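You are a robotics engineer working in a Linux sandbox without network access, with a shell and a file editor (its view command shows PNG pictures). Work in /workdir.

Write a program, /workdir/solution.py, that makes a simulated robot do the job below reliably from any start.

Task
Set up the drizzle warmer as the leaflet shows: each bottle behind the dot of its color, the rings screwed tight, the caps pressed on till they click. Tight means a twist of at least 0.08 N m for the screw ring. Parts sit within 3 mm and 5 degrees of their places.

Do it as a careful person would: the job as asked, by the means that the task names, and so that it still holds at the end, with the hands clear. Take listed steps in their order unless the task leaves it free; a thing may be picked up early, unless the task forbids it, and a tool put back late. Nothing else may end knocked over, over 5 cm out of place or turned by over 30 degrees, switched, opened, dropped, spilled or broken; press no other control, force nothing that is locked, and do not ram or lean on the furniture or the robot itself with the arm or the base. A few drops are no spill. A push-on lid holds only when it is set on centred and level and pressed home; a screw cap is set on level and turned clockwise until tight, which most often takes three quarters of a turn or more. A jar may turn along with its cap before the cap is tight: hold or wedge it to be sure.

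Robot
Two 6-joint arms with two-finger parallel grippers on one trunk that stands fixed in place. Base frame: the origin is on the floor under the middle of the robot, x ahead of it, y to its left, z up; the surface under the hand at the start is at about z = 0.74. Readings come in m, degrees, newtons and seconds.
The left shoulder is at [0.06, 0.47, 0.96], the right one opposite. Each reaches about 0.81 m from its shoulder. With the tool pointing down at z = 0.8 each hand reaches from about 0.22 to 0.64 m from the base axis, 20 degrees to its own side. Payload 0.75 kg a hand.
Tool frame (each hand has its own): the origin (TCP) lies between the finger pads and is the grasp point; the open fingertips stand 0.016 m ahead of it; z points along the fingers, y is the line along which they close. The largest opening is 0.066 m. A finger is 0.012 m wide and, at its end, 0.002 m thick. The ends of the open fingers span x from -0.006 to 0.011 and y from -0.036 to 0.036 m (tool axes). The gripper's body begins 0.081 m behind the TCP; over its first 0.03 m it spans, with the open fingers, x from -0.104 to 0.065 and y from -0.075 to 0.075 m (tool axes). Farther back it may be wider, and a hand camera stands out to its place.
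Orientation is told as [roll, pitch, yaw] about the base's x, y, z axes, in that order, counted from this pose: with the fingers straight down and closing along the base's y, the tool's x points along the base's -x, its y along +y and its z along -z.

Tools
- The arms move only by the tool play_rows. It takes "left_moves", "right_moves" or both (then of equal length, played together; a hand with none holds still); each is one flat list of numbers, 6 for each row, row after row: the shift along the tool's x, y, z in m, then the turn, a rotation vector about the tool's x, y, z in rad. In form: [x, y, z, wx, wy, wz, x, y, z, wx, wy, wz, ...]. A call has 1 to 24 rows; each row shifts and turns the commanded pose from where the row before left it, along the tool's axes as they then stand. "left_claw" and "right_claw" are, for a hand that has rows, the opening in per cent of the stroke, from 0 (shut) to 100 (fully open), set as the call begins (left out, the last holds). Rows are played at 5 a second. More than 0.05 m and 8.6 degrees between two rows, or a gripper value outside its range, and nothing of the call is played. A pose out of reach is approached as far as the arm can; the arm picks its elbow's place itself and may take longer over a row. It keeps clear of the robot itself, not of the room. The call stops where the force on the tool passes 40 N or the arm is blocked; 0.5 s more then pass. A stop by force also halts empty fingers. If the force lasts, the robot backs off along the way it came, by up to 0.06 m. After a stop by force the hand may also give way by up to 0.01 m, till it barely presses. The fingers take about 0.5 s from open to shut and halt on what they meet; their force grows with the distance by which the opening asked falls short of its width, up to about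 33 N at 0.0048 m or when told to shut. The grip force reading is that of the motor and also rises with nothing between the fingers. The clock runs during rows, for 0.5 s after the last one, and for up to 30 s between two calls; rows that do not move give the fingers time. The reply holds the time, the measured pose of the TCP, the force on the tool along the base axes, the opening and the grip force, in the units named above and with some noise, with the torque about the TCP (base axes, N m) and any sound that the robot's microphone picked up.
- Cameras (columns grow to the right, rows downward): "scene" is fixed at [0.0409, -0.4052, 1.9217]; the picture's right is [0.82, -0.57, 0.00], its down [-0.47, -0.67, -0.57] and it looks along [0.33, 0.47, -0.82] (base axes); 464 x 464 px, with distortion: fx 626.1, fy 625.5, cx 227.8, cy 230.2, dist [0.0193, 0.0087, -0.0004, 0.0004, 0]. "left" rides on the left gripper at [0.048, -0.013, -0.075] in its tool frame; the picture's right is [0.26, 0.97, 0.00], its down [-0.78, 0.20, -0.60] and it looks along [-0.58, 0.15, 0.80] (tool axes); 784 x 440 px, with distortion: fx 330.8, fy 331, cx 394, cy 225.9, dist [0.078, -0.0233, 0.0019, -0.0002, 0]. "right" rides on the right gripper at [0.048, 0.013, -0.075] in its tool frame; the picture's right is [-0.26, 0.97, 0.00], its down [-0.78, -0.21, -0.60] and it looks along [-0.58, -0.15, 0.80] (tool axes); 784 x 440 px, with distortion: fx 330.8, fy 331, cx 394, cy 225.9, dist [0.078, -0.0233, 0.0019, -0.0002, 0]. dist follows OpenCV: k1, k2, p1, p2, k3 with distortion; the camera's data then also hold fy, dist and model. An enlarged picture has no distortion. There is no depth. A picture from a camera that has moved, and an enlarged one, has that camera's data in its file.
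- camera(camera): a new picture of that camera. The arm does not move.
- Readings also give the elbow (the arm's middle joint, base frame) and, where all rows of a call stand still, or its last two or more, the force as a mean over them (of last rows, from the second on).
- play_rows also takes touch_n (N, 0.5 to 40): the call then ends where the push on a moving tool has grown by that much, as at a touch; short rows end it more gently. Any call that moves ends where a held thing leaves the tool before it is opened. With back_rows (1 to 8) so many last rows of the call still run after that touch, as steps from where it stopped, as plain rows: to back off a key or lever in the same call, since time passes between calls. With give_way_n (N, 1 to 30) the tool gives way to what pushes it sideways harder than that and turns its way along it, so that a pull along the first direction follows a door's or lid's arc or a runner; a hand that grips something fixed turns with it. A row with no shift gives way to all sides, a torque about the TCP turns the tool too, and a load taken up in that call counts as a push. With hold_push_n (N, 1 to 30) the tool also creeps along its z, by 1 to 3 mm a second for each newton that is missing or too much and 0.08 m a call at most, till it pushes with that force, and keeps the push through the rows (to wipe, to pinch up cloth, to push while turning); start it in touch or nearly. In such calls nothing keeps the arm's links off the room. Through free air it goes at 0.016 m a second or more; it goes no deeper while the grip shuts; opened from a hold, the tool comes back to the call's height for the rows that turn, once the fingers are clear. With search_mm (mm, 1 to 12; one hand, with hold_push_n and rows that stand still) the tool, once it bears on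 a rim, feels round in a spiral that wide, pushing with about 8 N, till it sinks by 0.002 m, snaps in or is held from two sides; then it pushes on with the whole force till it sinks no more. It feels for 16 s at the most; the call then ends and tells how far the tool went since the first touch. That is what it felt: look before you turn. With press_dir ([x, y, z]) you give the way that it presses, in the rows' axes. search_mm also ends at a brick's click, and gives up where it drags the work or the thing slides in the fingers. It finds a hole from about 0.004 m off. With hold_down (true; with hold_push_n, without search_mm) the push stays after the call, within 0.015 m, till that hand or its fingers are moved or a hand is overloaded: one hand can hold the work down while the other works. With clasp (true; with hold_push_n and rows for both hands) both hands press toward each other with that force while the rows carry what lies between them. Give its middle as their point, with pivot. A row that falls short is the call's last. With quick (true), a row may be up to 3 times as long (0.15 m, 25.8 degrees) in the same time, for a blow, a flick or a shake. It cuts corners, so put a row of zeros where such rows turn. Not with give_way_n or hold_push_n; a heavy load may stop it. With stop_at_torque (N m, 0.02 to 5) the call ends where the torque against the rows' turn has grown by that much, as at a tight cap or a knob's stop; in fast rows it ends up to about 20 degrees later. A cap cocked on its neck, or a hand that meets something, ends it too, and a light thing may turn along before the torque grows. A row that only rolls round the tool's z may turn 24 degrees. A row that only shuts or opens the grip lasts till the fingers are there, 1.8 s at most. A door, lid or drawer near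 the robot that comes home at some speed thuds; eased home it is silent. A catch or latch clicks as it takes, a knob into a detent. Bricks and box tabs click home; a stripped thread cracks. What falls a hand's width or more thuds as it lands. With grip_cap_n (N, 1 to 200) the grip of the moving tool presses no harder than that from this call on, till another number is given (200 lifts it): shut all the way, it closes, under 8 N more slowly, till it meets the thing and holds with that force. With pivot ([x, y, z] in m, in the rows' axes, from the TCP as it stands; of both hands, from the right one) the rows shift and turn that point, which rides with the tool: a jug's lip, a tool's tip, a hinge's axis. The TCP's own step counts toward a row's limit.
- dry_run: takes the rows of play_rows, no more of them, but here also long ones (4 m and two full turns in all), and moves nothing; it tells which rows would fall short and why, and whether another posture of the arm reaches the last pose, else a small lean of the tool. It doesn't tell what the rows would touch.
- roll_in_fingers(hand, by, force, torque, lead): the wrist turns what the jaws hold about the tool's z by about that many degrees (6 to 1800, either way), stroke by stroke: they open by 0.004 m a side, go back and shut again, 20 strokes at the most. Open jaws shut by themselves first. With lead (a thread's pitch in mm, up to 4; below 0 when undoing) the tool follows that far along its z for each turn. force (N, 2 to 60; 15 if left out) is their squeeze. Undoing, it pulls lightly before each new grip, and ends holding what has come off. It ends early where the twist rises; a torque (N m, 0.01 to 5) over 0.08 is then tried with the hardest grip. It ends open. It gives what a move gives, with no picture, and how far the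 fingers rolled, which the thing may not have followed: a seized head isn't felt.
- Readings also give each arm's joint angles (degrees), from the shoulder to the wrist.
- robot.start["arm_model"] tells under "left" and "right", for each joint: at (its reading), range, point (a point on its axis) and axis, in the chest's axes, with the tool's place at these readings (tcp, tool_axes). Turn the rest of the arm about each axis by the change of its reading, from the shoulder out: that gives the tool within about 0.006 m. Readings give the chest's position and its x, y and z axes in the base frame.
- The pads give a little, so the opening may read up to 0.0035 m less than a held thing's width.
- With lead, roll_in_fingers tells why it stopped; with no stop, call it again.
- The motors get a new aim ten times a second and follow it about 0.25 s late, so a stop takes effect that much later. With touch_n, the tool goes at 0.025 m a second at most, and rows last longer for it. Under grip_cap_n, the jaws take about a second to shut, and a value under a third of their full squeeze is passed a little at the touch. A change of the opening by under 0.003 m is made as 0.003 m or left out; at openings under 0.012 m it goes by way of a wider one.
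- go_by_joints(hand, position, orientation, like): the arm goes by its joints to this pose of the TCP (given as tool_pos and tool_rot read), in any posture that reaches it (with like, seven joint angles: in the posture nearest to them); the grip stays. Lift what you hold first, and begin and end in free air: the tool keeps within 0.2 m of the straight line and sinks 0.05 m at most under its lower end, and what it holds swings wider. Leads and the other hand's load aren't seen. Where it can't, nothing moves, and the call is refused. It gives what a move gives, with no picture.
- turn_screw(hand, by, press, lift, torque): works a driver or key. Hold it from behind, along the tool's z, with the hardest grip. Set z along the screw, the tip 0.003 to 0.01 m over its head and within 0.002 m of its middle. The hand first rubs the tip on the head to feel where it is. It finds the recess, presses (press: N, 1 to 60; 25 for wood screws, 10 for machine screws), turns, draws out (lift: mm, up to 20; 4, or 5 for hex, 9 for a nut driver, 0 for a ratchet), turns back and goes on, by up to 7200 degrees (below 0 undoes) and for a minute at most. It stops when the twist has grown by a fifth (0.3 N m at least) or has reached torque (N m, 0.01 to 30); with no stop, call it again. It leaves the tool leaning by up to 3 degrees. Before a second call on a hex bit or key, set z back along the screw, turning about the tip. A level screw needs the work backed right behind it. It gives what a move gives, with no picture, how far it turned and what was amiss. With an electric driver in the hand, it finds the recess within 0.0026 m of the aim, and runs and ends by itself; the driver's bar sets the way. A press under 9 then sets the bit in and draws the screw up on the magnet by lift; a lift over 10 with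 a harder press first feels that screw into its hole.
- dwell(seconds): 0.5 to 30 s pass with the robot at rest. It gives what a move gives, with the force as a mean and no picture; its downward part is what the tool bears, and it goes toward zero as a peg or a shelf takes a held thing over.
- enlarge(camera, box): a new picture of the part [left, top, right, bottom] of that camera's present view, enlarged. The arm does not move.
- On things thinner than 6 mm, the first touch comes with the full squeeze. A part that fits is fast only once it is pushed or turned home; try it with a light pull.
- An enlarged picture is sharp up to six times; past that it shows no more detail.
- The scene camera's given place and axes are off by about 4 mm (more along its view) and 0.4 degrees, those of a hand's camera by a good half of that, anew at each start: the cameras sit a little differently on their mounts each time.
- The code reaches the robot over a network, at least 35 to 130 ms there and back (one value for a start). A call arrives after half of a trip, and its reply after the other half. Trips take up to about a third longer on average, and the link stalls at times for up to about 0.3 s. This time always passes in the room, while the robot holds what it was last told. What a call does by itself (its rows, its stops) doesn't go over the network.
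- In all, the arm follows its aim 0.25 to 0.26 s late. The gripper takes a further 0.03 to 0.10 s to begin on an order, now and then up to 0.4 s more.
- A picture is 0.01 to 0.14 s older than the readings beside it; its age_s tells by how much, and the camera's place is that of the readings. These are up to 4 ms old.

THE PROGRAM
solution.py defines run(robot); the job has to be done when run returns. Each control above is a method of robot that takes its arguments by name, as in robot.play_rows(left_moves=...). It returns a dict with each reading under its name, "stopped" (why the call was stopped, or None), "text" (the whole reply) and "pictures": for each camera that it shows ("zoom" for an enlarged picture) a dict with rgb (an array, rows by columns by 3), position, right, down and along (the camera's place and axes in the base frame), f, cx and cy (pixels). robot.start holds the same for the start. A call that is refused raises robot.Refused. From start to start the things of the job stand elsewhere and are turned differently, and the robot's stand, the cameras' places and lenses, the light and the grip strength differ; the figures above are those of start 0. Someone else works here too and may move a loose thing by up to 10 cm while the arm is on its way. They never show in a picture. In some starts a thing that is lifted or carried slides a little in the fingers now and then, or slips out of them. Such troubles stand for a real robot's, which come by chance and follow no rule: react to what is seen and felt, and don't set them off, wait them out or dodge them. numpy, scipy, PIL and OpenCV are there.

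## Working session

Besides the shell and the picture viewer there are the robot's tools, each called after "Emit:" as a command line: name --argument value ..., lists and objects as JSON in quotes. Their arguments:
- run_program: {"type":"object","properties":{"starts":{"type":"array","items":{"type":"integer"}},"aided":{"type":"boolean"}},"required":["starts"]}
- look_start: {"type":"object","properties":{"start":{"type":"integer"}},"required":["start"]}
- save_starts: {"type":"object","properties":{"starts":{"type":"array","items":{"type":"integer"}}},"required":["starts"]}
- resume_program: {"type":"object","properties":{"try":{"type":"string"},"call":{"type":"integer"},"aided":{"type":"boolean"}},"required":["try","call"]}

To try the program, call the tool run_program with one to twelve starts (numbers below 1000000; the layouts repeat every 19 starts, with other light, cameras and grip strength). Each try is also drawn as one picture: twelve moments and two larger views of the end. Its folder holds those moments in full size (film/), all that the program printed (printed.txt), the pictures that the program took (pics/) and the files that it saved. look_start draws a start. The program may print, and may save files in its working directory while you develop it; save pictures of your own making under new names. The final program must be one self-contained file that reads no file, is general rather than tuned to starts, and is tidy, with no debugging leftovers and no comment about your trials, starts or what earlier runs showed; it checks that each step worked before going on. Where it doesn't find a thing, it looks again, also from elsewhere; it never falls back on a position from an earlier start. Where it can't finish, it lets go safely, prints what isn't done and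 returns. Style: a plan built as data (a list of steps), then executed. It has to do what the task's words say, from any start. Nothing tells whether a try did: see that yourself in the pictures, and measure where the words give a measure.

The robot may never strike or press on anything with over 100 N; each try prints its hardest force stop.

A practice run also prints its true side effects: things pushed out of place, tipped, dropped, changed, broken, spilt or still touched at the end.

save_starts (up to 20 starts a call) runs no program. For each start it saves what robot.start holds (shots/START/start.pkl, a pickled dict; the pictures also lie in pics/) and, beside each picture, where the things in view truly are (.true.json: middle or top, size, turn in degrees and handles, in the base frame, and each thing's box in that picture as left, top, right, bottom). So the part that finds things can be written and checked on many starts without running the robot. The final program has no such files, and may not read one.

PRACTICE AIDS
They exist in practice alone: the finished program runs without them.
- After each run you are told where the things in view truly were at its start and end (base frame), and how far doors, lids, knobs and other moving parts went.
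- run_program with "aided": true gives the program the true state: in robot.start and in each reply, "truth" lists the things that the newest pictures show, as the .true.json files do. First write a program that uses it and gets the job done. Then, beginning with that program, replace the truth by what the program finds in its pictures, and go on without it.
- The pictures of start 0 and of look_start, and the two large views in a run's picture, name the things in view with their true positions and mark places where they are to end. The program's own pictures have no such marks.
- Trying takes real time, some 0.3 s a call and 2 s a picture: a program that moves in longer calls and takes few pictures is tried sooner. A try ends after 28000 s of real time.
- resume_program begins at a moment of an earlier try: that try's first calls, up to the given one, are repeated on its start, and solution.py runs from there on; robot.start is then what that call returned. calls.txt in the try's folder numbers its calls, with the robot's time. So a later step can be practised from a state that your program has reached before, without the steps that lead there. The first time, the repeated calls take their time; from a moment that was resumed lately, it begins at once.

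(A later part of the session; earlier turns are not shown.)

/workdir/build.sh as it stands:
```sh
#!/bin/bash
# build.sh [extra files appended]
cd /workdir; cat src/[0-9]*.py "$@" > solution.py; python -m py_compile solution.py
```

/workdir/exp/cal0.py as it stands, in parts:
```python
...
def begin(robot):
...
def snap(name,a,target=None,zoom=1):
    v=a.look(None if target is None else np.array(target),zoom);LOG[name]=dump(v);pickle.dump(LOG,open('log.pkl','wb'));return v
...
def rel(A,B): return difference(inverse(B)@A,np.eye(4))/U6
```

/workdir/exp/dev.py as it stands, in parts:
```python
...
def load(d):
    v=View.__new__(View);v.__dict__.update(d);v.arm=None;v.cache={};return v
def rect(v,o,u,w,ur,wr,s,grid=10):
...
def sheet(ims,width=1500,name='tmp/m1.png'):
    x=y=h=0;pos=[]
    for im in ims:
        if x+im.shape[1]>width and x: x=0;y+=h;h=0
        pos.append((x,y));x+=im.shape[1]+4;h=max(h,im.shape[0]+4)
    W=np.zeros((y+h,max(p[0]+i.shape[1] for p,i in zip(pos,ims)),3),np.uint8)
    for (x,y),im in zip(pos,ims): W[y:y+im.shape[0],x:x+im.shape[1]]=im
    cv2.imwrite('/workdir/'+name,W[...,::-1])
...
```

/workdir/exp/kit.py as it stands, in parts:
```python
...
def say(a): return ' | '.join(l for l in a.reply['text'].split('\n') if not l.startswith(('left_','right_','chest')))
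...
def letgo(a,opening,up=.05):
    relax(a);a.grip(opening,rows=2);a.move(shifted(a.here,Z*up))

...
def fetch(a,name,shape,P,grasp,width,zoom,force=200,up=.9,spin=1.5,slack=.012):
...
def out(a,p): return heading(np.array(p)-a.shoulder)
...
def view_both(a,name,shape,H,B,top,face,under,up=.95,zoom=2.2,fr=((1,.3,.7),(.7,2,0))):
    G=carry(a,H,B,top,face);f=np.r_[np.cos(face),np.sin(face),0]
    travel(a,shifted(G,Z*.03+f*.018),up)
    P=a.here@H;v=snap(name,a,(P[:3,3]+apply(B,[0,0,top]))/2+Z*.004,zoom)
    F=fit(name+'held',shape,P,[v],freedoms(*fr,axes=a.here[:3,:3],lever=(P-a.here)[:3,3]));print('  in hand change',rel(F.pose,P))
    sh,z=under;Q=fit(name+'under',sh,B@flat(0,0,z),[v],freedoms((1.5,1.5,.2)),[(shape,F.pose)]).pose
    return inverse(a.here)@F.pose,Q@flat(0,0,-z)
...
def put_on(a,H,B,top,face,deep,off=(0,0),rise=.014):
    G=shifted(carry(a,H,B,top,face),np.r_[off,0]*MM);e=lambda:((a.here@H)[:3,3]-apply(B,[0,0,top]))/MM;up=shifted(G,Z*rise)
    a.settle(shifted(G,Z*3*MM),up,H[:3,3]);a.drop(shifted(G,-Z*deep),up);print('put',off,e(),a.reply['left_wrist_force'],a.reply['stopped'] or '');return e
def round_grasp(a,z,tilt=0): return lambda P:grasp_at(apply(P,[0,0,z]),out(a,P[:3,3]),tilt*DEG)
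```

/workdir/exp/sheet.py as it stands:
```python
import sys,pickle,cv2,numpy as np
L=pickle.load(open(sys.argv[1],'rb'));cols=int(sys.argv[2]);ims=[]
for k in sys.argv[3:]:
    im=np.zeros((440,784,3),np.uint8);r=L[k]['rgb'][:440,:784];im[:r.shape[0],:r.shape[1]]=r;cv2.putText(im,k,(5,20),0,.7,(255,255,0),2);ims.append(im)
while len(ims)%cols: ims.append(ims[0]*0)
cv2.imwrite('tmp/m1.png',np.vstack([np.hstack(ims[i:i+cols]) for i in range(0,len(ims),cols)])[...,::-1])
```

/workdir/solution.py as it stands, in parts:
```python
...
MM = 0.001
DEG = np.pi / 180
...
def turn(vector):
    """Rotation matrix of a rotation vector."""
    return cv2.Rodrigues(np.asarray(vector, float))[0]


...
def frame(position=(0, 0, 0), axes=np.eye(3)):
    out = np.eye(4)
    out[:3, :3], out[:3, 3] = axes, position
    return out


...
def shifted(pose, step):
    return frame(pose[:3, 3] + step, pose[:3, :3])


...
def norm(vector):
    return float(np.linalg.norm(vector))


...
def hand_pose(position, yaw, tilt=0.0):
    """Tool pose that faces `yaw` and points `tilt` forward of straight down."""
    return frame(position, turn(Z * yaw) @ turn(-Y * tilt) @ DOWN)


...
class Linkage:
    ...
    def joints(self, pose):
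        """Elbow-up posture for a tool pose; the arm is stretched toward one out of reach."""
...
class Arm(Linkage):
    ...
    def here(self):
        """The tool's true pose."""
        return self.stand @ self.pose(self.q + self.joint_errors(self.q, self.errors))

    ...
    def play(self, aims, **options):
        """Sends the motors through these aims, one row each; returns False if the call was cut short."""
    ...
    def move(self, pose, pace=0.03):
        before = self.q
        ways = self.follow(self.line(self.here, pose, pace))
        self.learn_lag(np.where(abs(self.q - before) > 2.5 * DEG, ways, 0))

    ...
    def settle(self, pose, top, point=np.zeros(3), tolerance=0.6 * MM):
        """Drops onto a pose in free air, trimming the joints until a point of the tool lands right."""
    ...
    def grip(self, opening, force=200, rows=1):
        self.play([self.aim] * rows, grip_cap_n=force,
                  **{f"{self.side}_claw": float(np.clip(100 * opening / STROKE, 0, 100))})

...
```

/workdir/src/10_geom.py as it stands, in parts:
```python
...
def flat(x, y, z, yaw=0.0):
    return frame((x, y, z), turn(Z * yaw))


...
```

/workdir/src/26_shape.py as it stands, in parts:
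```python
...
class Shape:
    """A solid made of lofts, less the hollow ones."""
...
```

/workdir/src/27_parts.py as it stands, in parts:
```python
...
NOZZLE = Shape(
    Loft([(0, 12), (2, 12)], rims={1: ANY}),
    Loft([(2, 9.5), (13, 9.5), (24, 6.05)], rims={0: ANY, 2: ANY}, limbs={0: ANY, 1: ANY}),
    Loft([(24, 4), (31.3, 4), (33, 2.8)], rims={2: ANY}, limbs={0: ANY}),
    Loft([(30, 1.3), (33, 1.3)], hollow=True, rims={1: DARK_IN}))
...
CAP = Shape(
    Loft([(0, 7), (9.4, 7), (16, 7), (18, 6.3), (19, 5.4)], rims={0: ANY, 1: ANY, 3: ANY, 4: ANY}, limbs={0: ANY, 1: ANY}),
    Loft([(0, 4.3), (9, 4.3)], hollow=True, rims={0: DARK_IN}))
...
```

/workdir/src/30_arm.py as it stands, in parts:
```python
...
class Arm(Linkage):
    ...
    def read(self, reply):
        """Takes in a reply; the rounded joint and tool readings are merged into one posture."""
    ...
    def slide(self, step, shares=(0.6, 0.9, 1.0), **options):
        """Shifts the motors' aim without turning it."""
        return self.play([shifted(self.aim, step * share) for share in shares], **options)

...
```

Emit:
resume_program --try "runs/023_start0" --call 429 --aided true

```text
start 0: the program ran to its end; ended at 583 s after 40 calls; force stops 0; side effects: ww ring1 is still touched; picture: runs/024_start0/film.png
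truly, at the start (base frame, m): drizzle warmer middle [0.533, 0.28, 0.765], turned -90.0 degrees; warmer liner middle [0.406, 0.298, 0.763], turned 91.0 degrees; warmer cover middle [0.308, 0.291, 0.746], turned -91.0 degrees; pink candy bottle middle [0.397, 0.503, 0.795], turned -53.0 degrees; piping nozzle middle [0.581, -0.103, 0.756], turned -163.0 degrees; white candy bottle middle [0.336, 0.449, 0.795], turned 175.0 degrees; piping nozzle middle [0.366, -0.089, 0.756], turned -1.0 degrees; chocolate bottle middle [0.438, 0.562, 0.795], turned -93.0 degrees; piping nozzle middle [0.634, 0.34, 0.756], turned 118.0 degrees; blue candy bottle middle [0.306, 0.578, 0.795], turned -100.0 degrees; piping nozzle middle [0.311, 0.139, 0.756], turned 145.0 degrees; candy thermometer middle [0.43, 0.65, 0.749], turned 52.0 degrees; screw ring middle [0.393, 0.077, 0.747], turned -114.0 degrees; tip cap middle [0.414, -0.004, 0.749], turned -55.0 degrees; screw ring middle [0.389, 0.142, 0.747], turned -68.0 degrees; tip cap middle [0.295, -0.022, 0.749], turned -92.0 degrees
truly, at the end (base frame, m): drizzle warmer middle [0.534, 0.28, 0.765], turned -90.0 degrees; warmer liner middle [0.547, 0.28, 0.779], turned 90.0 degrees; warmer cover middle [0.547, 0.279, 0.8], turned -90.0 degrees; pink candy bottle middle [0.545, 0.361, 0.817], turned -90.0 degrees; piping nozzle middle [0.581, -0.103, 0.756], turned -163.0 degrees; white candy bottle middle [0.547, 0.308, 0.815], turned -180.0 degrees; piping nozzle middle [0.366, -0.089, 0.756], turned -1.0 degrees; chocolate bottle middle [0.548, 0.252, 0.815], turned -90.0 degrees; piping nozzle middle [0.547, 0.308, 0.878], turned 113.0 degrees; blue candy bottle middle [0.548, 0.196, 0.815], turned 179.0 degrees;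 piping nozzle middle [0.545, 0.351, 0.879], turned -175.0 degrees; candy thermometer middle [0.43, 0.65, 0.749], turned 52.0 degrees; screw ring middle [0.393, 0.077, 0.747], turned -114.0 degrees; tip cap middle [0.414, -0.004, 0.749], turned -55.0 degrees; screw ring middle [0.545, 0.353, 0.866], turned 47.0 degrees; tip cap middle [0.295, -0.022, 0.749], turned -92.0 degrees
.02] [14.8, -4.5, -4.6] ring [0.547, 0.362, 0.866] 85/3 ] -96/3 []
12 115.3 -0.0 [0.12, 0.16, 0.02] [20.6, -5.1, -3.1] ring [0.548, 0.361, 0.866] 65/4 ] -96/3 []
13 135.9 0.21 [0.12, 0.23, -0.01] [19.5, -4.9, -1.8] ring [0.548, 0.361, 0.866] 45/4 ] -96/4 []
0 175.1 -292.38 [-0.04, 0.36, 0.04] [12.0, -3.2, 0.2] ring [0.544, 0.364, 0.865] 47/1 ] -93/1 [" left joints allow a turn about the tool's z of: [0.0, -350.0]"]
1 175.2 -271.7 [-0.01, 0.34, 0.03] [16.5, -4.3, 0.5] ring [0.545, 0.363, 0.865] 47/2 ] -94/2 [" left joints allow a turn about the tool's z of: [0.0, -350.0]"]
2 175.2 -251.75 [0.01, 0.33, 0.05] [15.1, -3.2, 0.0] ring [0.545, 0.362, 0.865] 46/2 ] -94/2 [" left joints allow a turn about the tool's z of: [0.0, -350.0]"]
3 175.2 -232.48 [-0.12, -0.27, 0.08] [3.6, 0.5, 0.6] ring [0.544, 0.361, 0.865] 46/2 ] -94/2 [" left joints allow a turn about the tool's z of: [0.0, -350.0]"]
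4 175.5 -213.89 [0.02, 0.32, 0.05] [11.2, -1.7, -0.2] ring [0.544, 0.361, 0.865] 46/3 ] -94/3 [" left joints allow a turn about the tool's z of: [0.0, -350.0]"]
5 175.3 -195.14 [0.03, 0.34, 0.04] [13.7, -1.7, 0.0] ring [0.544, 0.361, 0.866] 45/3 ] -95/3 [" left joints allow a turn about the tool's z of: [0.0, -350.0]"]
6 175.3 -176.54 [0.06, 0.3, 0.07] [17.1, -3.1, -1.3] ring [0.544, 0.36, 0.865] 45/3 ] -95/3 [" left joints allow a turn about the tool's z of: [0.0, -350.0]"]
7 175.3 -157.97 [-0.13, -0.3, 0.02] [5.3, 0.0, -0.9] ring [0.544, 0.36, 0.866] 45/3 ] -95/3 [" left joints allow a turn about the tool's z of: [0.0, -350.0]"]
8 175.3 -139.41 [0.03, 0.33, 0.03] [17.0, -3.0, 0.1] ring [0.544, 0.36, 0.865] 44/4 ] -95/4 [" left joints allow a turn about the tool's z of: [0.0, -350.0]"]
9 175.2 -120.65 [-0.07, -0.3, 0.0] [7.7, -0.3, -0.1] ring [0.544, 0.359, 0.866] 44/4 ] -95/4 [" left joints allow a turn about the tool's z of: [0.0, -350.0]"]
10 175.1 -101.87 [0.15, 0.15, 0.08] [11.9, -0.5, 0.3] ring [0.544, 0.359, 0.866] 44/4 ] -95/4 [" left joints allow a turn about the tool's z of: [0.0, -350.0]"]
11 175.2 -82.75 [0.08, 0.35, 0.05] [16.8, -2.8, 0.6] ring [0.544, 0.358, 0.866] 44/5 ] -95/5 [" left joints allow a turn about the tool's z of: [0.0, -350.0]"]
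12 175.2 -63.02 [-0.03, -0.31, -0.02] [8.4, 0.3, -0.4] ring [0.544, 0.358, 0.866] 43/5 ] -94/5 [" left joints allow a turn about the tool's z of: [0.0, -350.0]"]
13 175.3 -42.62 [0.19, 0.32, 0.12] [16.9, -2.8, 0.2] ring [0.544, 0.357, 0.866] 43/5 ] -94/5 [" left joints allow a turn about the tool's z of: [0.0, -350.0]"]
```

```bash
cd /workdir && head -16 $(ls -d runs/* | tail -1)/printed.txt | cut -c1-150
```

```text
0.0316 12.6 [ -10.76   32.72   76.94   -3.02   70.34 -139.75]
0 -119.8 0.5 [0.05, -0.29, 0.01] [-15.2, 3.3, -3.4] ring [0.547, 0.365, 0.873] -54/1 ] -96/1 []
1 -99.7 0.42 [0.04, -0.32, 0.01] [-15.7, 2.6, -2.2] ring [0.548, 0.365, 0.875] -73/2 ] -96/2 []
2 -80.2 0.62 [-0.16, -0.39, 0.08] [-16.3, 2.8, -2.3] ring [0.548, 0.365, 0.875] -93/2 ] -96/2 []
3 -60.9 0.72 [-0.11, -0.22, 0.07] [-12.2, 1.3, -1.4] ring [0.548, 0.363, 0.875] -114/2 ] -96/2 []
4 -41.3 0.38 [-0.14, 0.02, 0.04] [-9.5, 1.6, -0.9] ring [0.548, 0.362, 0.875] -134/2 ] -96/2 []
5 -22.3 0.5 [-0.2, -0.35, 0.07] [-16.6, 3.0, -2.5] ring [0.547, 0.362, 0.876] -154/3 ] -96/2 []
6 -3.3 0.56 [-0.14, 0.31, 0.09] [-0.7, -0.6, 0.0] ring [0.548, 0.362, 0.875] -174/3 ] -97/3 []
7 16.1 0.34 [-0.03, 0.19, 0.02] [3.0, -1.7, 0.6] ring [0.549, 0.361, 0.875] 165/3 ] -97/3 []
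8 35.4 0.28 [-0.08, 0.29, 0.08] [18.1, -6.0, -2.0] ring [0.549, 0.361, 0.868] 145/3 ] -96/3 []
9 54.7 0.38 [-0.07, 0.29, 0.1] [21.1, -4.9, -2.6] ring [0.548, 0.362, 0.866] 125/3 ] -96/3 []
10 74.4 0.38 [-0.16, -0.15, 0.03] [11.9, -4.0, -5.4] ring [0.548, 0.362, 0.866] 105/3 ] -96/3 []
11 94.7 0.13 [0.05, -0.11, 0.02] [14.8, -4.5, -4.6] ring [0.547, 0.362, 0.866] 85/3 ] -96/3 []
12 115.3 -0.0 [0.12, 0.16, 0.02] [20.6, -5.1, -3.1] ring [0.548, 0.361, 0.866] 65/4 ] -96/3 []
13 135.9 0.21 [0.12, 0.23, -0.01] [19.5, -4.9, -1.8] ring [0.548, 0.361, 0.866] 45/4 ] -96/4 []
0 175.1 -292.38 [-0.04, 0.36, 0.04] [12.0, -3.2, 0.2] ring [0.544, 0.364, 0.865] 47/1 ] -93/1 [" left joints allow a turn about the tool's z of: [0.0,
```

```bash
cd /workdir && cat > exp/x_ring.py <<'E'
def one(reply,name,near):
    c=[t for t in reply.get('truth',[]) if name in t['name']];t=min(c,key=lambda t:norm(np.array(t['centre'][:2])-near[:2]));return '%s %d/%d'%(np.array(t['centre'])/MM,t['yaw'],t['tilt'])
def run(robot):
    L,R=begin(robot)
    p=np.array([.548,.3643,.8586]);face=out(L,p)
    L.grip(.044,rows=2)
    at=lambda a:hand_pose(p+Z*(.004+.0164),face+a*DEG)
    L.move(shifted(at(0),Z*.015))
    for s in range(2):
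      L.move(shifted(at(140),Z*.015));L.settle(at(140),shifted(at(140),Z*.015));L.grip(0,15,rows=7);print(L.opening,L.reply['left_grasp_force'],L.q/DEG,rel(L.here,at(140)))
      for k in range(7):
        L.play([L.aim@frame(Z*.08*MM*j,turn(Z*10*DEG*j)) for j in (1,2,3,4)])
        r=L.reply;print(round(L.q[5]/DEG),round((L.joints(L.aim)-L.q)[5]/DEG,2),r['left_wrist_torque'][2],(L.here[:3,3]-at(0)[:3,3])/MM,one(r,'ring',p),one(r,'pink',p),say(L).split('|')[2:])
      L.grip(.044,rows=2);L.move(shifted(at(-100),Z*.015));L.move(shifted(at(0),Z*.015))
    L.move(shifted(L.here,Z*.04));snap('r2',L,p,3);print(L.reply['truth'])
E
./build.sh exp/cal0.py exp/kit.py exp/x_ring.py; sed -i 's/;print(L.reply\[.truth.\])//' solution.py
```

```text
(no output)
```

Emit:
resume_program --try "runs/023_start0" --call 429 --aided true

```text
start 0: the program ran to its end; ended at 623 s after 49 calls; force stops 0; side effects: none; picture: runs/025_start0/film.png
truly, at the start (base frame, m): drizzle warmer middle [0.533, 0.28, 0.765], turned -90.0 degrees; warmer liner middle [0.406, 0.298, 0.763], turned 91.0 degrees; warmer cover middle [0.308, 0.291, 0.746], turned -91.0 degrees; pink candy bottle middle [0.397, 0.503, 0.795], turned -53.0 degrees; piping nozzle middle [0.581, -0.103, 0.756], turned -163.0 degrees; white candy bottle middle [0.336, 0.449, 0.795], turned 175.0 degrees; piping nozzle middle [0.366, -0.089, 0.756], turned -1.0 degrees; chocolate bottle middle [0.438, 0.562, 0.795], turned -93.0 degrees; piping nozzle middle [0.634, 0.34, 0.756], turned 118.0 degrees; blue candy bottle middle [0.306, 0.578, 0.795], turned -100.0 degrees; piping nozzle middle [0.311, 0.139, 0.756], turned 145.0 degrees; candy thermometer middle [0.43, 0.65, 0.749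], turned 52.0 degrees; screw ring middle [0.393, 0.077, 0.747], turned -114.0 degrees; tip cap middle [0.414, -0.004, 0.749], turned -55.0 degrees; screw ring middle [0.389, 0.142, 0.747], turned -68.0 degrees; tip cap middle [0.295, -0.022, 0.749], turned -92.0 degrees
truly, at the end (base frame, m): drizzle warmer middle [0.534, 0.28, 0.765], turned -90.0 degrees; warmer liner middle [0.548, 0.28, 0.779], turned 90.0 degrees; warmer cover middle [0.547, 0.28, 0.8], turned -90.0 degrees; pink candy bottle middle [0.547, 0.364, 0.815], turned -97.0 degrees; piping nozzle middle [0.581, -0.103, 0.756], turned -163.0 degrees; white candy bottle middle [0.548, 0.308, 0.815], turned -180.0 degrees; piping nozzle middle [0.366, -0.089, 0.756], turned -1.0 degrees; chocolate bottle middle [0.548, 0.252, 0.815], turned -90.0 degrees; piping nozzle middle [0.548, 0.308, 0.878], turned 113.0 degrees; blue candy bottle middle [0.548, 0.196, 0.815], turned 179.0 degrees; piping nozzle middle [0.546, 0.364, 0.878], turned 177.0 degrees; candy thermometer middle [0.43, 0.65, 0.749], turned 52.0 degrees; screw ring middle [0.393, 0.077, 0.747], turned -114.0 degrees; tip cap middle [0.414, -0.004, 0.749], turned -55.0 degrees; screw ring middle [0.547, 0.364, 0.863], turned 129.0 degrees; tip cap middle [0.295, -0.022, 0.749], turned -92.0 degrees
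   settle [ 0.57 -0.06  0.17]
0.0316 12.7 [ -11.13   34.15   75.17   -2.82   71.57 -140.05] [-1.36  0.64  2.98 -0.29 -0.33  0.06]
-101 0.61 0.03 [-0.95  0.67 -3.26] [547. 364. 866.] -73/0 [547. 364. 815.] -91/0 []
-61 0.42 0.05 [-0.57  0.56 -3.65] [547. 364. 866.] -113/0 [547. 364. 815.] -92/0 []
-21 0.53 0.09 [-0.78  0.47 -3.86] [547. 364. 865.] -153/0 [547. 364. 815.] -92/0 []
19 0.56 0.06 [-1.06  0.46 -4.04] [547. 364. 865.] 167/0 [547. 364. 815.] -93/0 []
59 0.81 0.06 [-1.25  0.56 -3.94] [547. 365. 865.] 127/0 [547. 365. 815.] -93/0 []
100 0.23 0.02 [-0.87  0.56 -4.15] [548. 365. 865.] 86/0 [547. 365. 815.] -94/0 []
139 0.53 0.05 [-1.16  0.47 -4.36] [547. 364. 865.] 47/0 [547. 365. 815.] -94/0 []
   settle [ 0.37 -0.78  0.87]
   settle [-0.33 -0.62  0.06]
   settle [-0.34  0.66 -0.35]
   settle [0.56 0.85 0.15]
0.0316 12.9 [ -11.28   33.89   75.2    -2.81   71.24 -139.92] [0.52 0.74 0.86 0.07 0.1  0.34]
-101 0.32 0.01 [-1.06 -0.95 -0.95] [547. 365. 864.] 8/0 [547. 365. 815.] -94/0 []
-61 0.5 0.06 [-0.86 -0.64 -1.16] [549. 364. 864.] -32/0 [549. 364. 815.] -97/0 []
-21 0.53 0.06 [-0.75  0.36 -1.54] [549. 364. 864.] -72/0 [549. 364. 815.] -97/0 []
19 0.49 0.07 [-0.34  1.24 -1.94] [550. 364. 864.] -111/1 [549. 364. 815.] -97/0 []
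60 0.25 0.03 [-0.55  2.36 -1.94] [548. 364. 864.] -151/0 [548. 364. 815.] -97/0 []
100 0.12 -0.01 [-0.35  2.15 -2.23] [547. 364. 863.] 169/0 [547. 364. 815.] -97/0 []
140 0.29 0.02 [-0.04  1.13 -2.53] [547. 364. 863.] 129/0 [547. 364. 815.] -97/0 []
```

```bash
cd /workdir
sed -i 's/;print(L.reply\[.truth.\])//; s/p=np.array(\[.548,.3643,.8586\])/p=np.array([.5475,.3643,.856])/; s/    L.grip(.044,rows=2)$/    L.move(shifted(L.here,-Z*.02))/' exp/x_ring.py && ./build.sh exp/cal0.py exp/kit.py exp/x_ring.py; tail -1 runs/025_start0/calls.txt
```

```text
478 623.3 s enlarge
```

Emit:
resume_program --try "runs/025_start0" --call 478 --aided true

```text
start 0: the program ran to its end; ended at 721 s after 58 calls; force stops 0; side effects: none; picture: runs/026_start0/film.png
truly, at the start (base frame, m): drizzle warmer middle [0.533, 0.28, 0.765], turned -90.0 degrees; warmer liner middle [0.406, 0.298, 0.763], turned 91.0 degrees; warmer cover middle [0.308, 0.291, 0.746], turned -91.0 degrees; pink candy bottle middle [0.397, 0.503, 0.795], turned -53.0 degrees; piping nozzle middle [0.581, -0.103, 0.756], turned -163.0 degrees; white candy bottle middle [0.336, 0.449, 0.795], turned 175.0 degrees; piping nozzle middle [0.366, -0.089, 0.756], turned -1.0 degrees; chocolate bottle middle [0.438, 0.562, 0.795], turned -93.0 degrees; piping nozzle middle [0.634, 0.34, 0.756], turned 118.0 degrees; blue candy bottle middle [0.306, 0.578, 0.795], turned -100.0 degrees; piping nozzle middle [0.311, 0.139, 0.756], turned 145.0 degrees; candy thermometer middle [0.43, 0.65, 0.749], turned 52.0 degrees; screw ring middle [0.393, 0.077, 0.747], turned -114.0 degrees; tip cap middle [0.414, -0.004, 0.749], turned -55.0 degrees; screw ring middle [0.389, 0.142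, 0.747], turned -68.0 degrees; tip cap middle [0.295, -0.022, 0.749], turned -92.0 degrees
truly, at the end (base frame, m): drizzle warmer middle [0.534, 0.28, 0.765], turned -90.0 degrees; warmer liner middle [0.547, 0.28, 0.779], turned 90.0 degrees; warmer cover middle [0.546, 0.28, 0.8], turned -90.0 degrees; pink candy bottle middle [0.547, 0.364, 0.815], turned -97.0 degrees; piping nozzle middle [0.581, -0.103, 0.756], turned -163.0 degrees; white candy bottle middle [0.547, 0.308, 0.815], turned 180.0 degrees; piping nozzle middle [0.366, -0.089, 0.756], turned -1.0 degrees; chocolate bottle middle [0.547, 0.252, 0.815], turned -90.0 degrees; piping nozzle middle [0.547, 0.308, 0.878], turned 113.0 degrees; blue candy bottle middle [0.547, 0.196, 0.815], turned 179.0 degrees; piping nozzle middle [0.547, 0.364, 0.878], turned 176.0 degrees; candy thermometer middle [0.43, 0.65, 0.749], turned 52.0 degrees; screw ring middle [0.393, 0.077, 0.747], turned -114.0 degrees; tip cap middle [0.414, -0.004, 0.749], turned -55.0 degrees; screw ring middle [0.547, 0.364, 0.86], turned -65.0 degrees; tip cap middle [0.295, -0.022, 0.749], turned -92.0 degrees
   settle [-0.11  0.66  1.06]
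   settle [ 0.09 -0.04 -0.63]
   settle [-0.05 -1.04  0.13]
   settle [-0.23 -0.74 -0.27]
0.0324 12.6 [ -11.18   34.29   75.35   -2.8    71.07 -140.12] [-0.34  0.2   2.46 -0.16 -0.2   0.04]
-100 -0.06 -0.01 [-0.18  0.15 -2.67] [548. 364. 863.] 89/0 [547. 364. 815.] -97/0 []
-61 0.44 0.05 [-0.18  0.14 -2.96] [548. 364. 863.] 49/0 [548. 364. 815.] -97/0 []
-21 0.3 0.03 [ 0.09  0.33 -3.14] [548. 364. 862.] 9/0 [548. 364. 815.] -97/0 []
19 0.29 -0.02 [ 0.01  0.42 -3.33] [548. 364. 862.] -31/0 [548. 364. 815.] -97/0 []
60 0.09 -0.02 [-0.77  1.25 -3.34] [547. 365. 862.] -71/0 [547. 364. 815.] -97/0 []
99 0.48 0.07 [-0.56  1.34 -3.64] [547. 365. 862.] -110/0 [547. 364. 815.] -97/0 []
139 0.49 0.07 [-0.47  1.04 -3.84] [547. 365. 862.] -150/0 [547. 364. 815.] -97/0 []
   settle [-0.12 -1.05  0.76]
   settle [-0.51  0.48 -0.55]
   settle [0.68 0.35 0.26]
   settle [-0.02  0.25  0.55]
0.032 12.3 [ -11.23   34.15   75.37   -2.78   70.91 -140.19] [0.43 0.05 1.36 0.03 0.01 0.02]
-101 0.38 0.05 [-0.47 -0.76 -1.65] [547. 364. 861.] 170/0 [547. 364. 815.] -97/0 []
-61 0.47 0.05 [-0.56 -0.56 -1.85] [548. 364. 861.] 130/1 [548. 364. 815.] -97/1 []
-21 0.21 -0.01 [-0.27 -0.17 -2.04] [549. 364. 861.] 90/1 [548. 364. 815.] -97/1 []
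19 0.46 0.03 [-0.77  0.35 -2.25] [548. 363. 861.] 50/1 [548. 364. 815.] -97/1 []
59 0.56 0.04 [-0.45  0.93 -2.62] [548. 363. 861.] 10/1 [548. 364. 815.] -97/1 []
99 0.55 0.03 [-0.16  1.33 -2.82] [547. 364. 860.] -30/0 [548. 364. 815.] -97/0 []
138 1.88 0.28 [-0.29  1.45 -2.95] [546. 364. 860.] -66/1 [546. 364. 815.] -98/1 []
```

```bash
cd /workdir
cat > exp/x_ring.py <<'E'
def one(reply,name,near):
    c=[t for t in reply.get('truth',[]) if name in t['name']]
    if not c: return '-'
    t=min(c,key=lambda t:norm(np.array(t['centre'][:2])-near[:2]));return '%s %d/%d'%(np.array(t['centre'])/MM,t['yaw'],t['tilt'])
def run(robot):
    L,R=begin(robot)
    p=np.array([.547,.3643,.853]);face=out(L,p)
    at=lambda a:hand_pose(p+Z*(.004+.0164),face+a*DEG)
    L.settle(at(60),shifted(at(60),Z*.015))
    def spin(a,n,**o):
        L.play([L.aim@frame(Z*0,turn(Z*a*DEG*(j+1)/n)) for j in range(n)],**o);r=L.reply
        print(round(L.q[5]/DEG),round((L.joints(L.aim)-L.q)[5]/DEG,2),r['left_wrist_torque'][2],r['left_grasp_force'],one(r,'ring',p),one(r,'pink',p),say(L).split('|')[2:])
    for f in (6,10,15):
        L.grip(0,f,rows=7);spin(20,3);spin(20,3);L.grip(.044,rows=2)
    L.grip(0,15,rows=7);spin(-4,2);spin(-4,2);spin(-3,2);L.grip(.044,rows=2);print(one(L.reply,'pink',p))
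    L.move(shifted(at(0),Z*.06));snap('r2',L,p,3)
    # cap
    H=fetch(L,'cap',CAP,flat(.295,-.022,.7397),round_grasp(L,.005),.014,4,up=.96,spin=0,slack=.014)
    B=flat(.547,.364,.7598);TIPS=Shape(*NOZZLE.lofts[1:])
    H,B=view_both(L,'c0',CAP,H,B,.135,face,(TIPS,.102),zoom=2.5)
    e=put_on(L,H,B,.135,face,.005);print(one(L.reply,'cap',p))
    for k in range(6): L.slide(-Z*3*MM);print(e(),L.reply['left_wrist_force'],one(L.reply,'cap',p),one(L.reply,'pink',p),say(L).split('|')[2:])
    letgo(L,.03);snap('c1',L,p+Z*.03,3)
E
./build.sh exp/cal0.py exp/kit.py exp/x_ring.py; tail -1 runs/026_start0/calls.txt
```

```text
536 721.4 s enlarge
```

Emit:
resume_program --try "runs/026_start0" --call 536 --aided true

```text
start 0: the program ran to its end; ended at 810 s after 73 calls; force stops 0; side effects: none; picture: runs/027_start0/film.png
truly, at the start (base frame, m): drizzle warmer middle [0.533, 0.28, 0.765], turned -90.0 degrees; warmer liner middle [0.406, 0.298, 0.763], turned 91.0 degrees; warmer cover middle [0.308, 0.291, 0.746], turned -91.0 degrees; pink candy bottle middle [0.397, 0.503, 0.795], turned -53.0 degrees; piping nozzle middle [0.581, -0.103, 0.756], turned -163.0 degrees; white candy bottle middle [0.336, 0.449, 0.795], turned 175.0 degrees; piping nozzle middle [0.366, -0.089, 0.756], turned -1.0 degrees; chocolate bottle middle [0.438, 0.562, 0.795], turned -93.0 degrees; piping nozzle middle [0.634, 0.34, 0.756], turned 118.0 degrees; blue candy bottle middle [0.306, 0.578, 0.795], turned -100.0 degrees; piping nozzle middle [0.311, 0.139, 0.756], turned 145.0 degrees; candy thermometer middle [0.43, 0.65, 0.749], turned 52.0 degrees; screw ring middle [0.393, 0.077, 0.747], turned -114.0 degrees; tip cap middle [0.414, -0.004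, 0.749], turned -55.0 degrees; screw ring middle [0.389, 0.142, 0.747], turned -68.0 degrees; tip cap middle [0.295, -0.022, 0.749], turned -92.0 degrees
truly, at the end (base frame, m): drizzle warmer middle [0.534, 0.28, 0.765], turned -90.0 degrees; warmer liner middle [0.547, 0.28, 0.779], turned 90.0 degrees; warmer cover middle [0.547, 0.279, 0.8], turned -90.0 degrees; pink candy bottle middle [0.548, 0.364, 0.815], turned -86.0 degrees; piping nozzle middle [0.581, -0.103, 0.756], turned -163.0 degrees; white candy bottle middle [0.548, 0.308, 0.815], turned 180.0 degrees; piping nozzle middle [0.366, -0.089, 0.756], turned -1.0 degrees; chocolate bottle middle [0.547, 0.252, 0.815], turned -91.0 degrees; piping nozzle middle [0.548, 0.308, 0.878], turned 112.0 degrees; blue candy bottle middle [0.547, 0.196, 0.815], turned 179.0 degrees; piping nozzle middle [0.548, 0.364, 0.878], turned -176.0 degrees; candy thermometer middle [0.43, 0.65, 0.749], turned 52.0 degrees; screw ring middle [0.393, 0.077, 0.747], turned -114.0 degrees; tip cap middle [0.414, -0.004, 0.749], turned -55.0 degrees; screw ring middle [0.548, 0.364, 0.86], turned -55.0 degrees; tip cap middle [0.548, 0.364, 0.896], turned -40.0 degrees
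   settle [-0.03 -0.95  0.74]
   settle [ 0.3  -0.52 -0.44]
   settle [-0.09  0.58  0.16]
   settle [ 0.2   0.06 -0.24]
-42 1.33 0.16 6.7 [548. 364. 860.] -66/0 [548. 364. 815.] -98/0 []
-21 1.01 0.15 4.5 [552. 364. 861.] -66/3 [550. 364. 816.] -98/3 []
-1 0.82 0.13 7.9 [551. 363. 860.] -66/2 [549. 364. 815.] -98/2 []
19 0.73 0.16 8.0 [555. 361. 861.] -64/6 [550. 362. 816.] -96/6 []
38 1.73 0.26 13.8 [548. 363. 860.] -67/1 [549. 363. 815.] -98/1 []
59 1.14 0.21 16.3 [549. 362. 860.] -67/1 [549. 363. 815.] -98/1 []
56 -0.17 0.01 15.8 [546. 363. 860.] -61/1 [547. 363. 815.] -93/1 []
52 -0.48 -0.07 15.9 [546. 363. 860.] -58/1 [546. 364. 815.] -89/1 []
49 -0.46 -0.08 16.2 [546. 363. 860.] -55/1 [546. 363. 815.] -86/1 []
[547. 364. 815.] -87/0
FIT cap [293.47 -20.14 739.74] 0.0 [0. 0.] sup 0.77 [0.05 0.05 0.19 0.   0.   0.  ]
   settle [-0.1   0.54 -0.99]
took [-0.04  0.27  1.12  0.05  0.3   0.06] 0.0125 32.8
FIT c0held [565.01 361.73 926.29] 52.34 [-0.78 -0.28] sup 0.85 [0.11 0.08 0.26 0.28 0.23 0.  ]
  in hand change [ 0.01  0.19  1.08 -0.59 -0.51 -0.  ]
FIT c0under [545.45 364.94 861.81] 0.0 [0. 0.] sup 0.7 [0.05 0.04 0.19 0.   0.   0.  ]
   settle [0.07 0.02 4.19]
   settle [-1.19  0.97 -4.53]
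   settle [ 0.01  0.25 -1.45]
   settle [ 0.73 -0.08 -0.96]
put (0, 0) [-0.47 -0.05 -4.25] [2.0, -0.8, 4.6] 
[546. 364. 899.] -40/1
[-0.39 -0.16 -6.95] [3.0, -1.0, 6.1] [546. 364. 897.] -40/1 [547. 364. 815.] -87/0 []
[ 1.05 -0.22 -7.27] [7.6, -1.2, 10.7] [547. 364. 896.] -40/0 [547. 364. 815.] -87/0 []
[ 2.34 -0.38 -7.88] [10.4, -1.7, 13.8] [548. 364. 896.] -40/0 [547. 364. 815.] -87/1 []
[ 3.65 -0.73 -7.9 ] [9.0, -2.6, 16.3] [549. 363. 896.] -40/1 [548. 364. 815.] -86/1 []
[ 3.81 -0.36 -8.41] [7.2, -1.1, 17.6] [550. 364. 896.] -39/0 [548. 364. 815.] -86/1 [' heard: snap']
[ 4.63 -0.52 -8.62] [9.1, -1.9, 21.1] [550. 364. 896.] -39/0 [549. 364. 815.] -86/1 []
```

```bash
cd /workdir && grep -v settle $(ls -d runs/* | tail -1)/printed.txt | head -12 | cut -c1-170; python exp/sheet.py $(ls -d runs/* | tail -1)/log.pkl 2 r2 f_cap c0 c1
```

```text
-42 1.33 0.16 6.7 [548. 364. 860.] -66/0 [548. 364. 815.] -98/0 []
-21 1.01 0.15 4.5 [552. 364. 861.] -66/3 [550. 364. 816.] -98/3 []
-1 0.82 0.13 7.9 [551. 363. 860.] -66/2 [549. 364. 815.] -98/2 []
19 0.73 0.16 8.0 [555. 361. 861.] -64/6 [550. 362. 816.] -96/6 []
38 1.73 0.26 13.8 [548. 363. 860.] -67/1 [549. 363. 815.] -98/1 []
59 1.14 0.21 16.3 [549. 362. 860.] -67/1 [549. 363. 815.] -98/1 []
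56 -0.17 0.01 15.8 [546. 363. 860.] -61/1 [547. 363. 815.] -93/1 []
52 -0.48 -0.07 15.9 [546. 363. 860.] -58/1 [546. 364. 815.] -89/1 []
49 -0.46 -0.08 16.2 [546. 363. 860.] -55/1 [546. 363. 815.] -86/1 []
[547. 364. 815.] -87/0
FIT cap [293.47 -20.14 739.74] 0.0 [0. 0.] sup 0.77 [0.05 0.05 0.19 0.   0.   0.  ]
took [-0.04  0.27  1.12  0.05  0.3   0.06] 0.0125 32.8
```

View /workdir/tmp/m1.png

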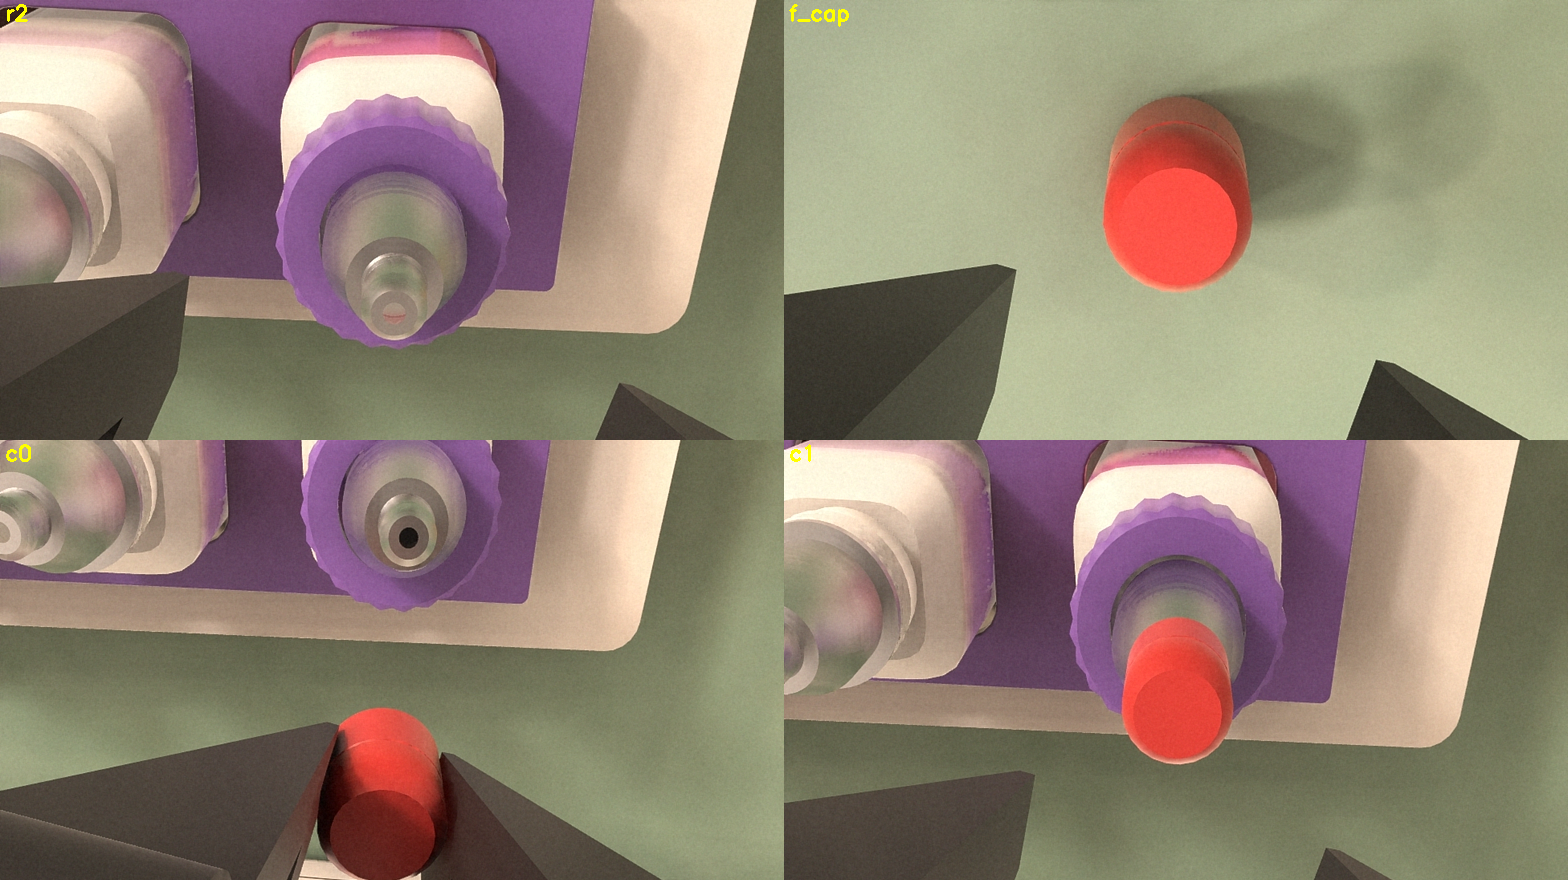

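```bash
cd /workdir
cat > exp/h6.py <<'E'
exec(open('/workdir/exp/dev.py').read())
L=pickle.load(open('runs/008_start0/log.pkl','rb'));ims=[]
for k in ('0','1'):
    v=load(L['grip'+k]);T=L['gripT'+k];print(T[:3,3],(v.eye-T[:3,3])@T[:3,:3])
    e=abs((v.eye-T[:3,3])@T[:3,:3]);u=T[:3,0] if e[1]>e[0] else T[:3,1]
    ims.append(rect(v,T[:3,3],u,-T[:3,2],(-140,110),(-20,240),1.7,20))
for s in (2,7,15,11):
    ims.append(pickle.load(open(f'shots/{s}/start.pkl','rb'))['pictures']['scene']['rgb'][20:])
sheet(ims,1420)
E
python exp/h6.py
```

```text
[ 0.38  0.18  0.93] [-0.34 -0.12 -0.07]
[ 0.38  0.18  0.93] [ 0.12 -0.34 -0.08]
```

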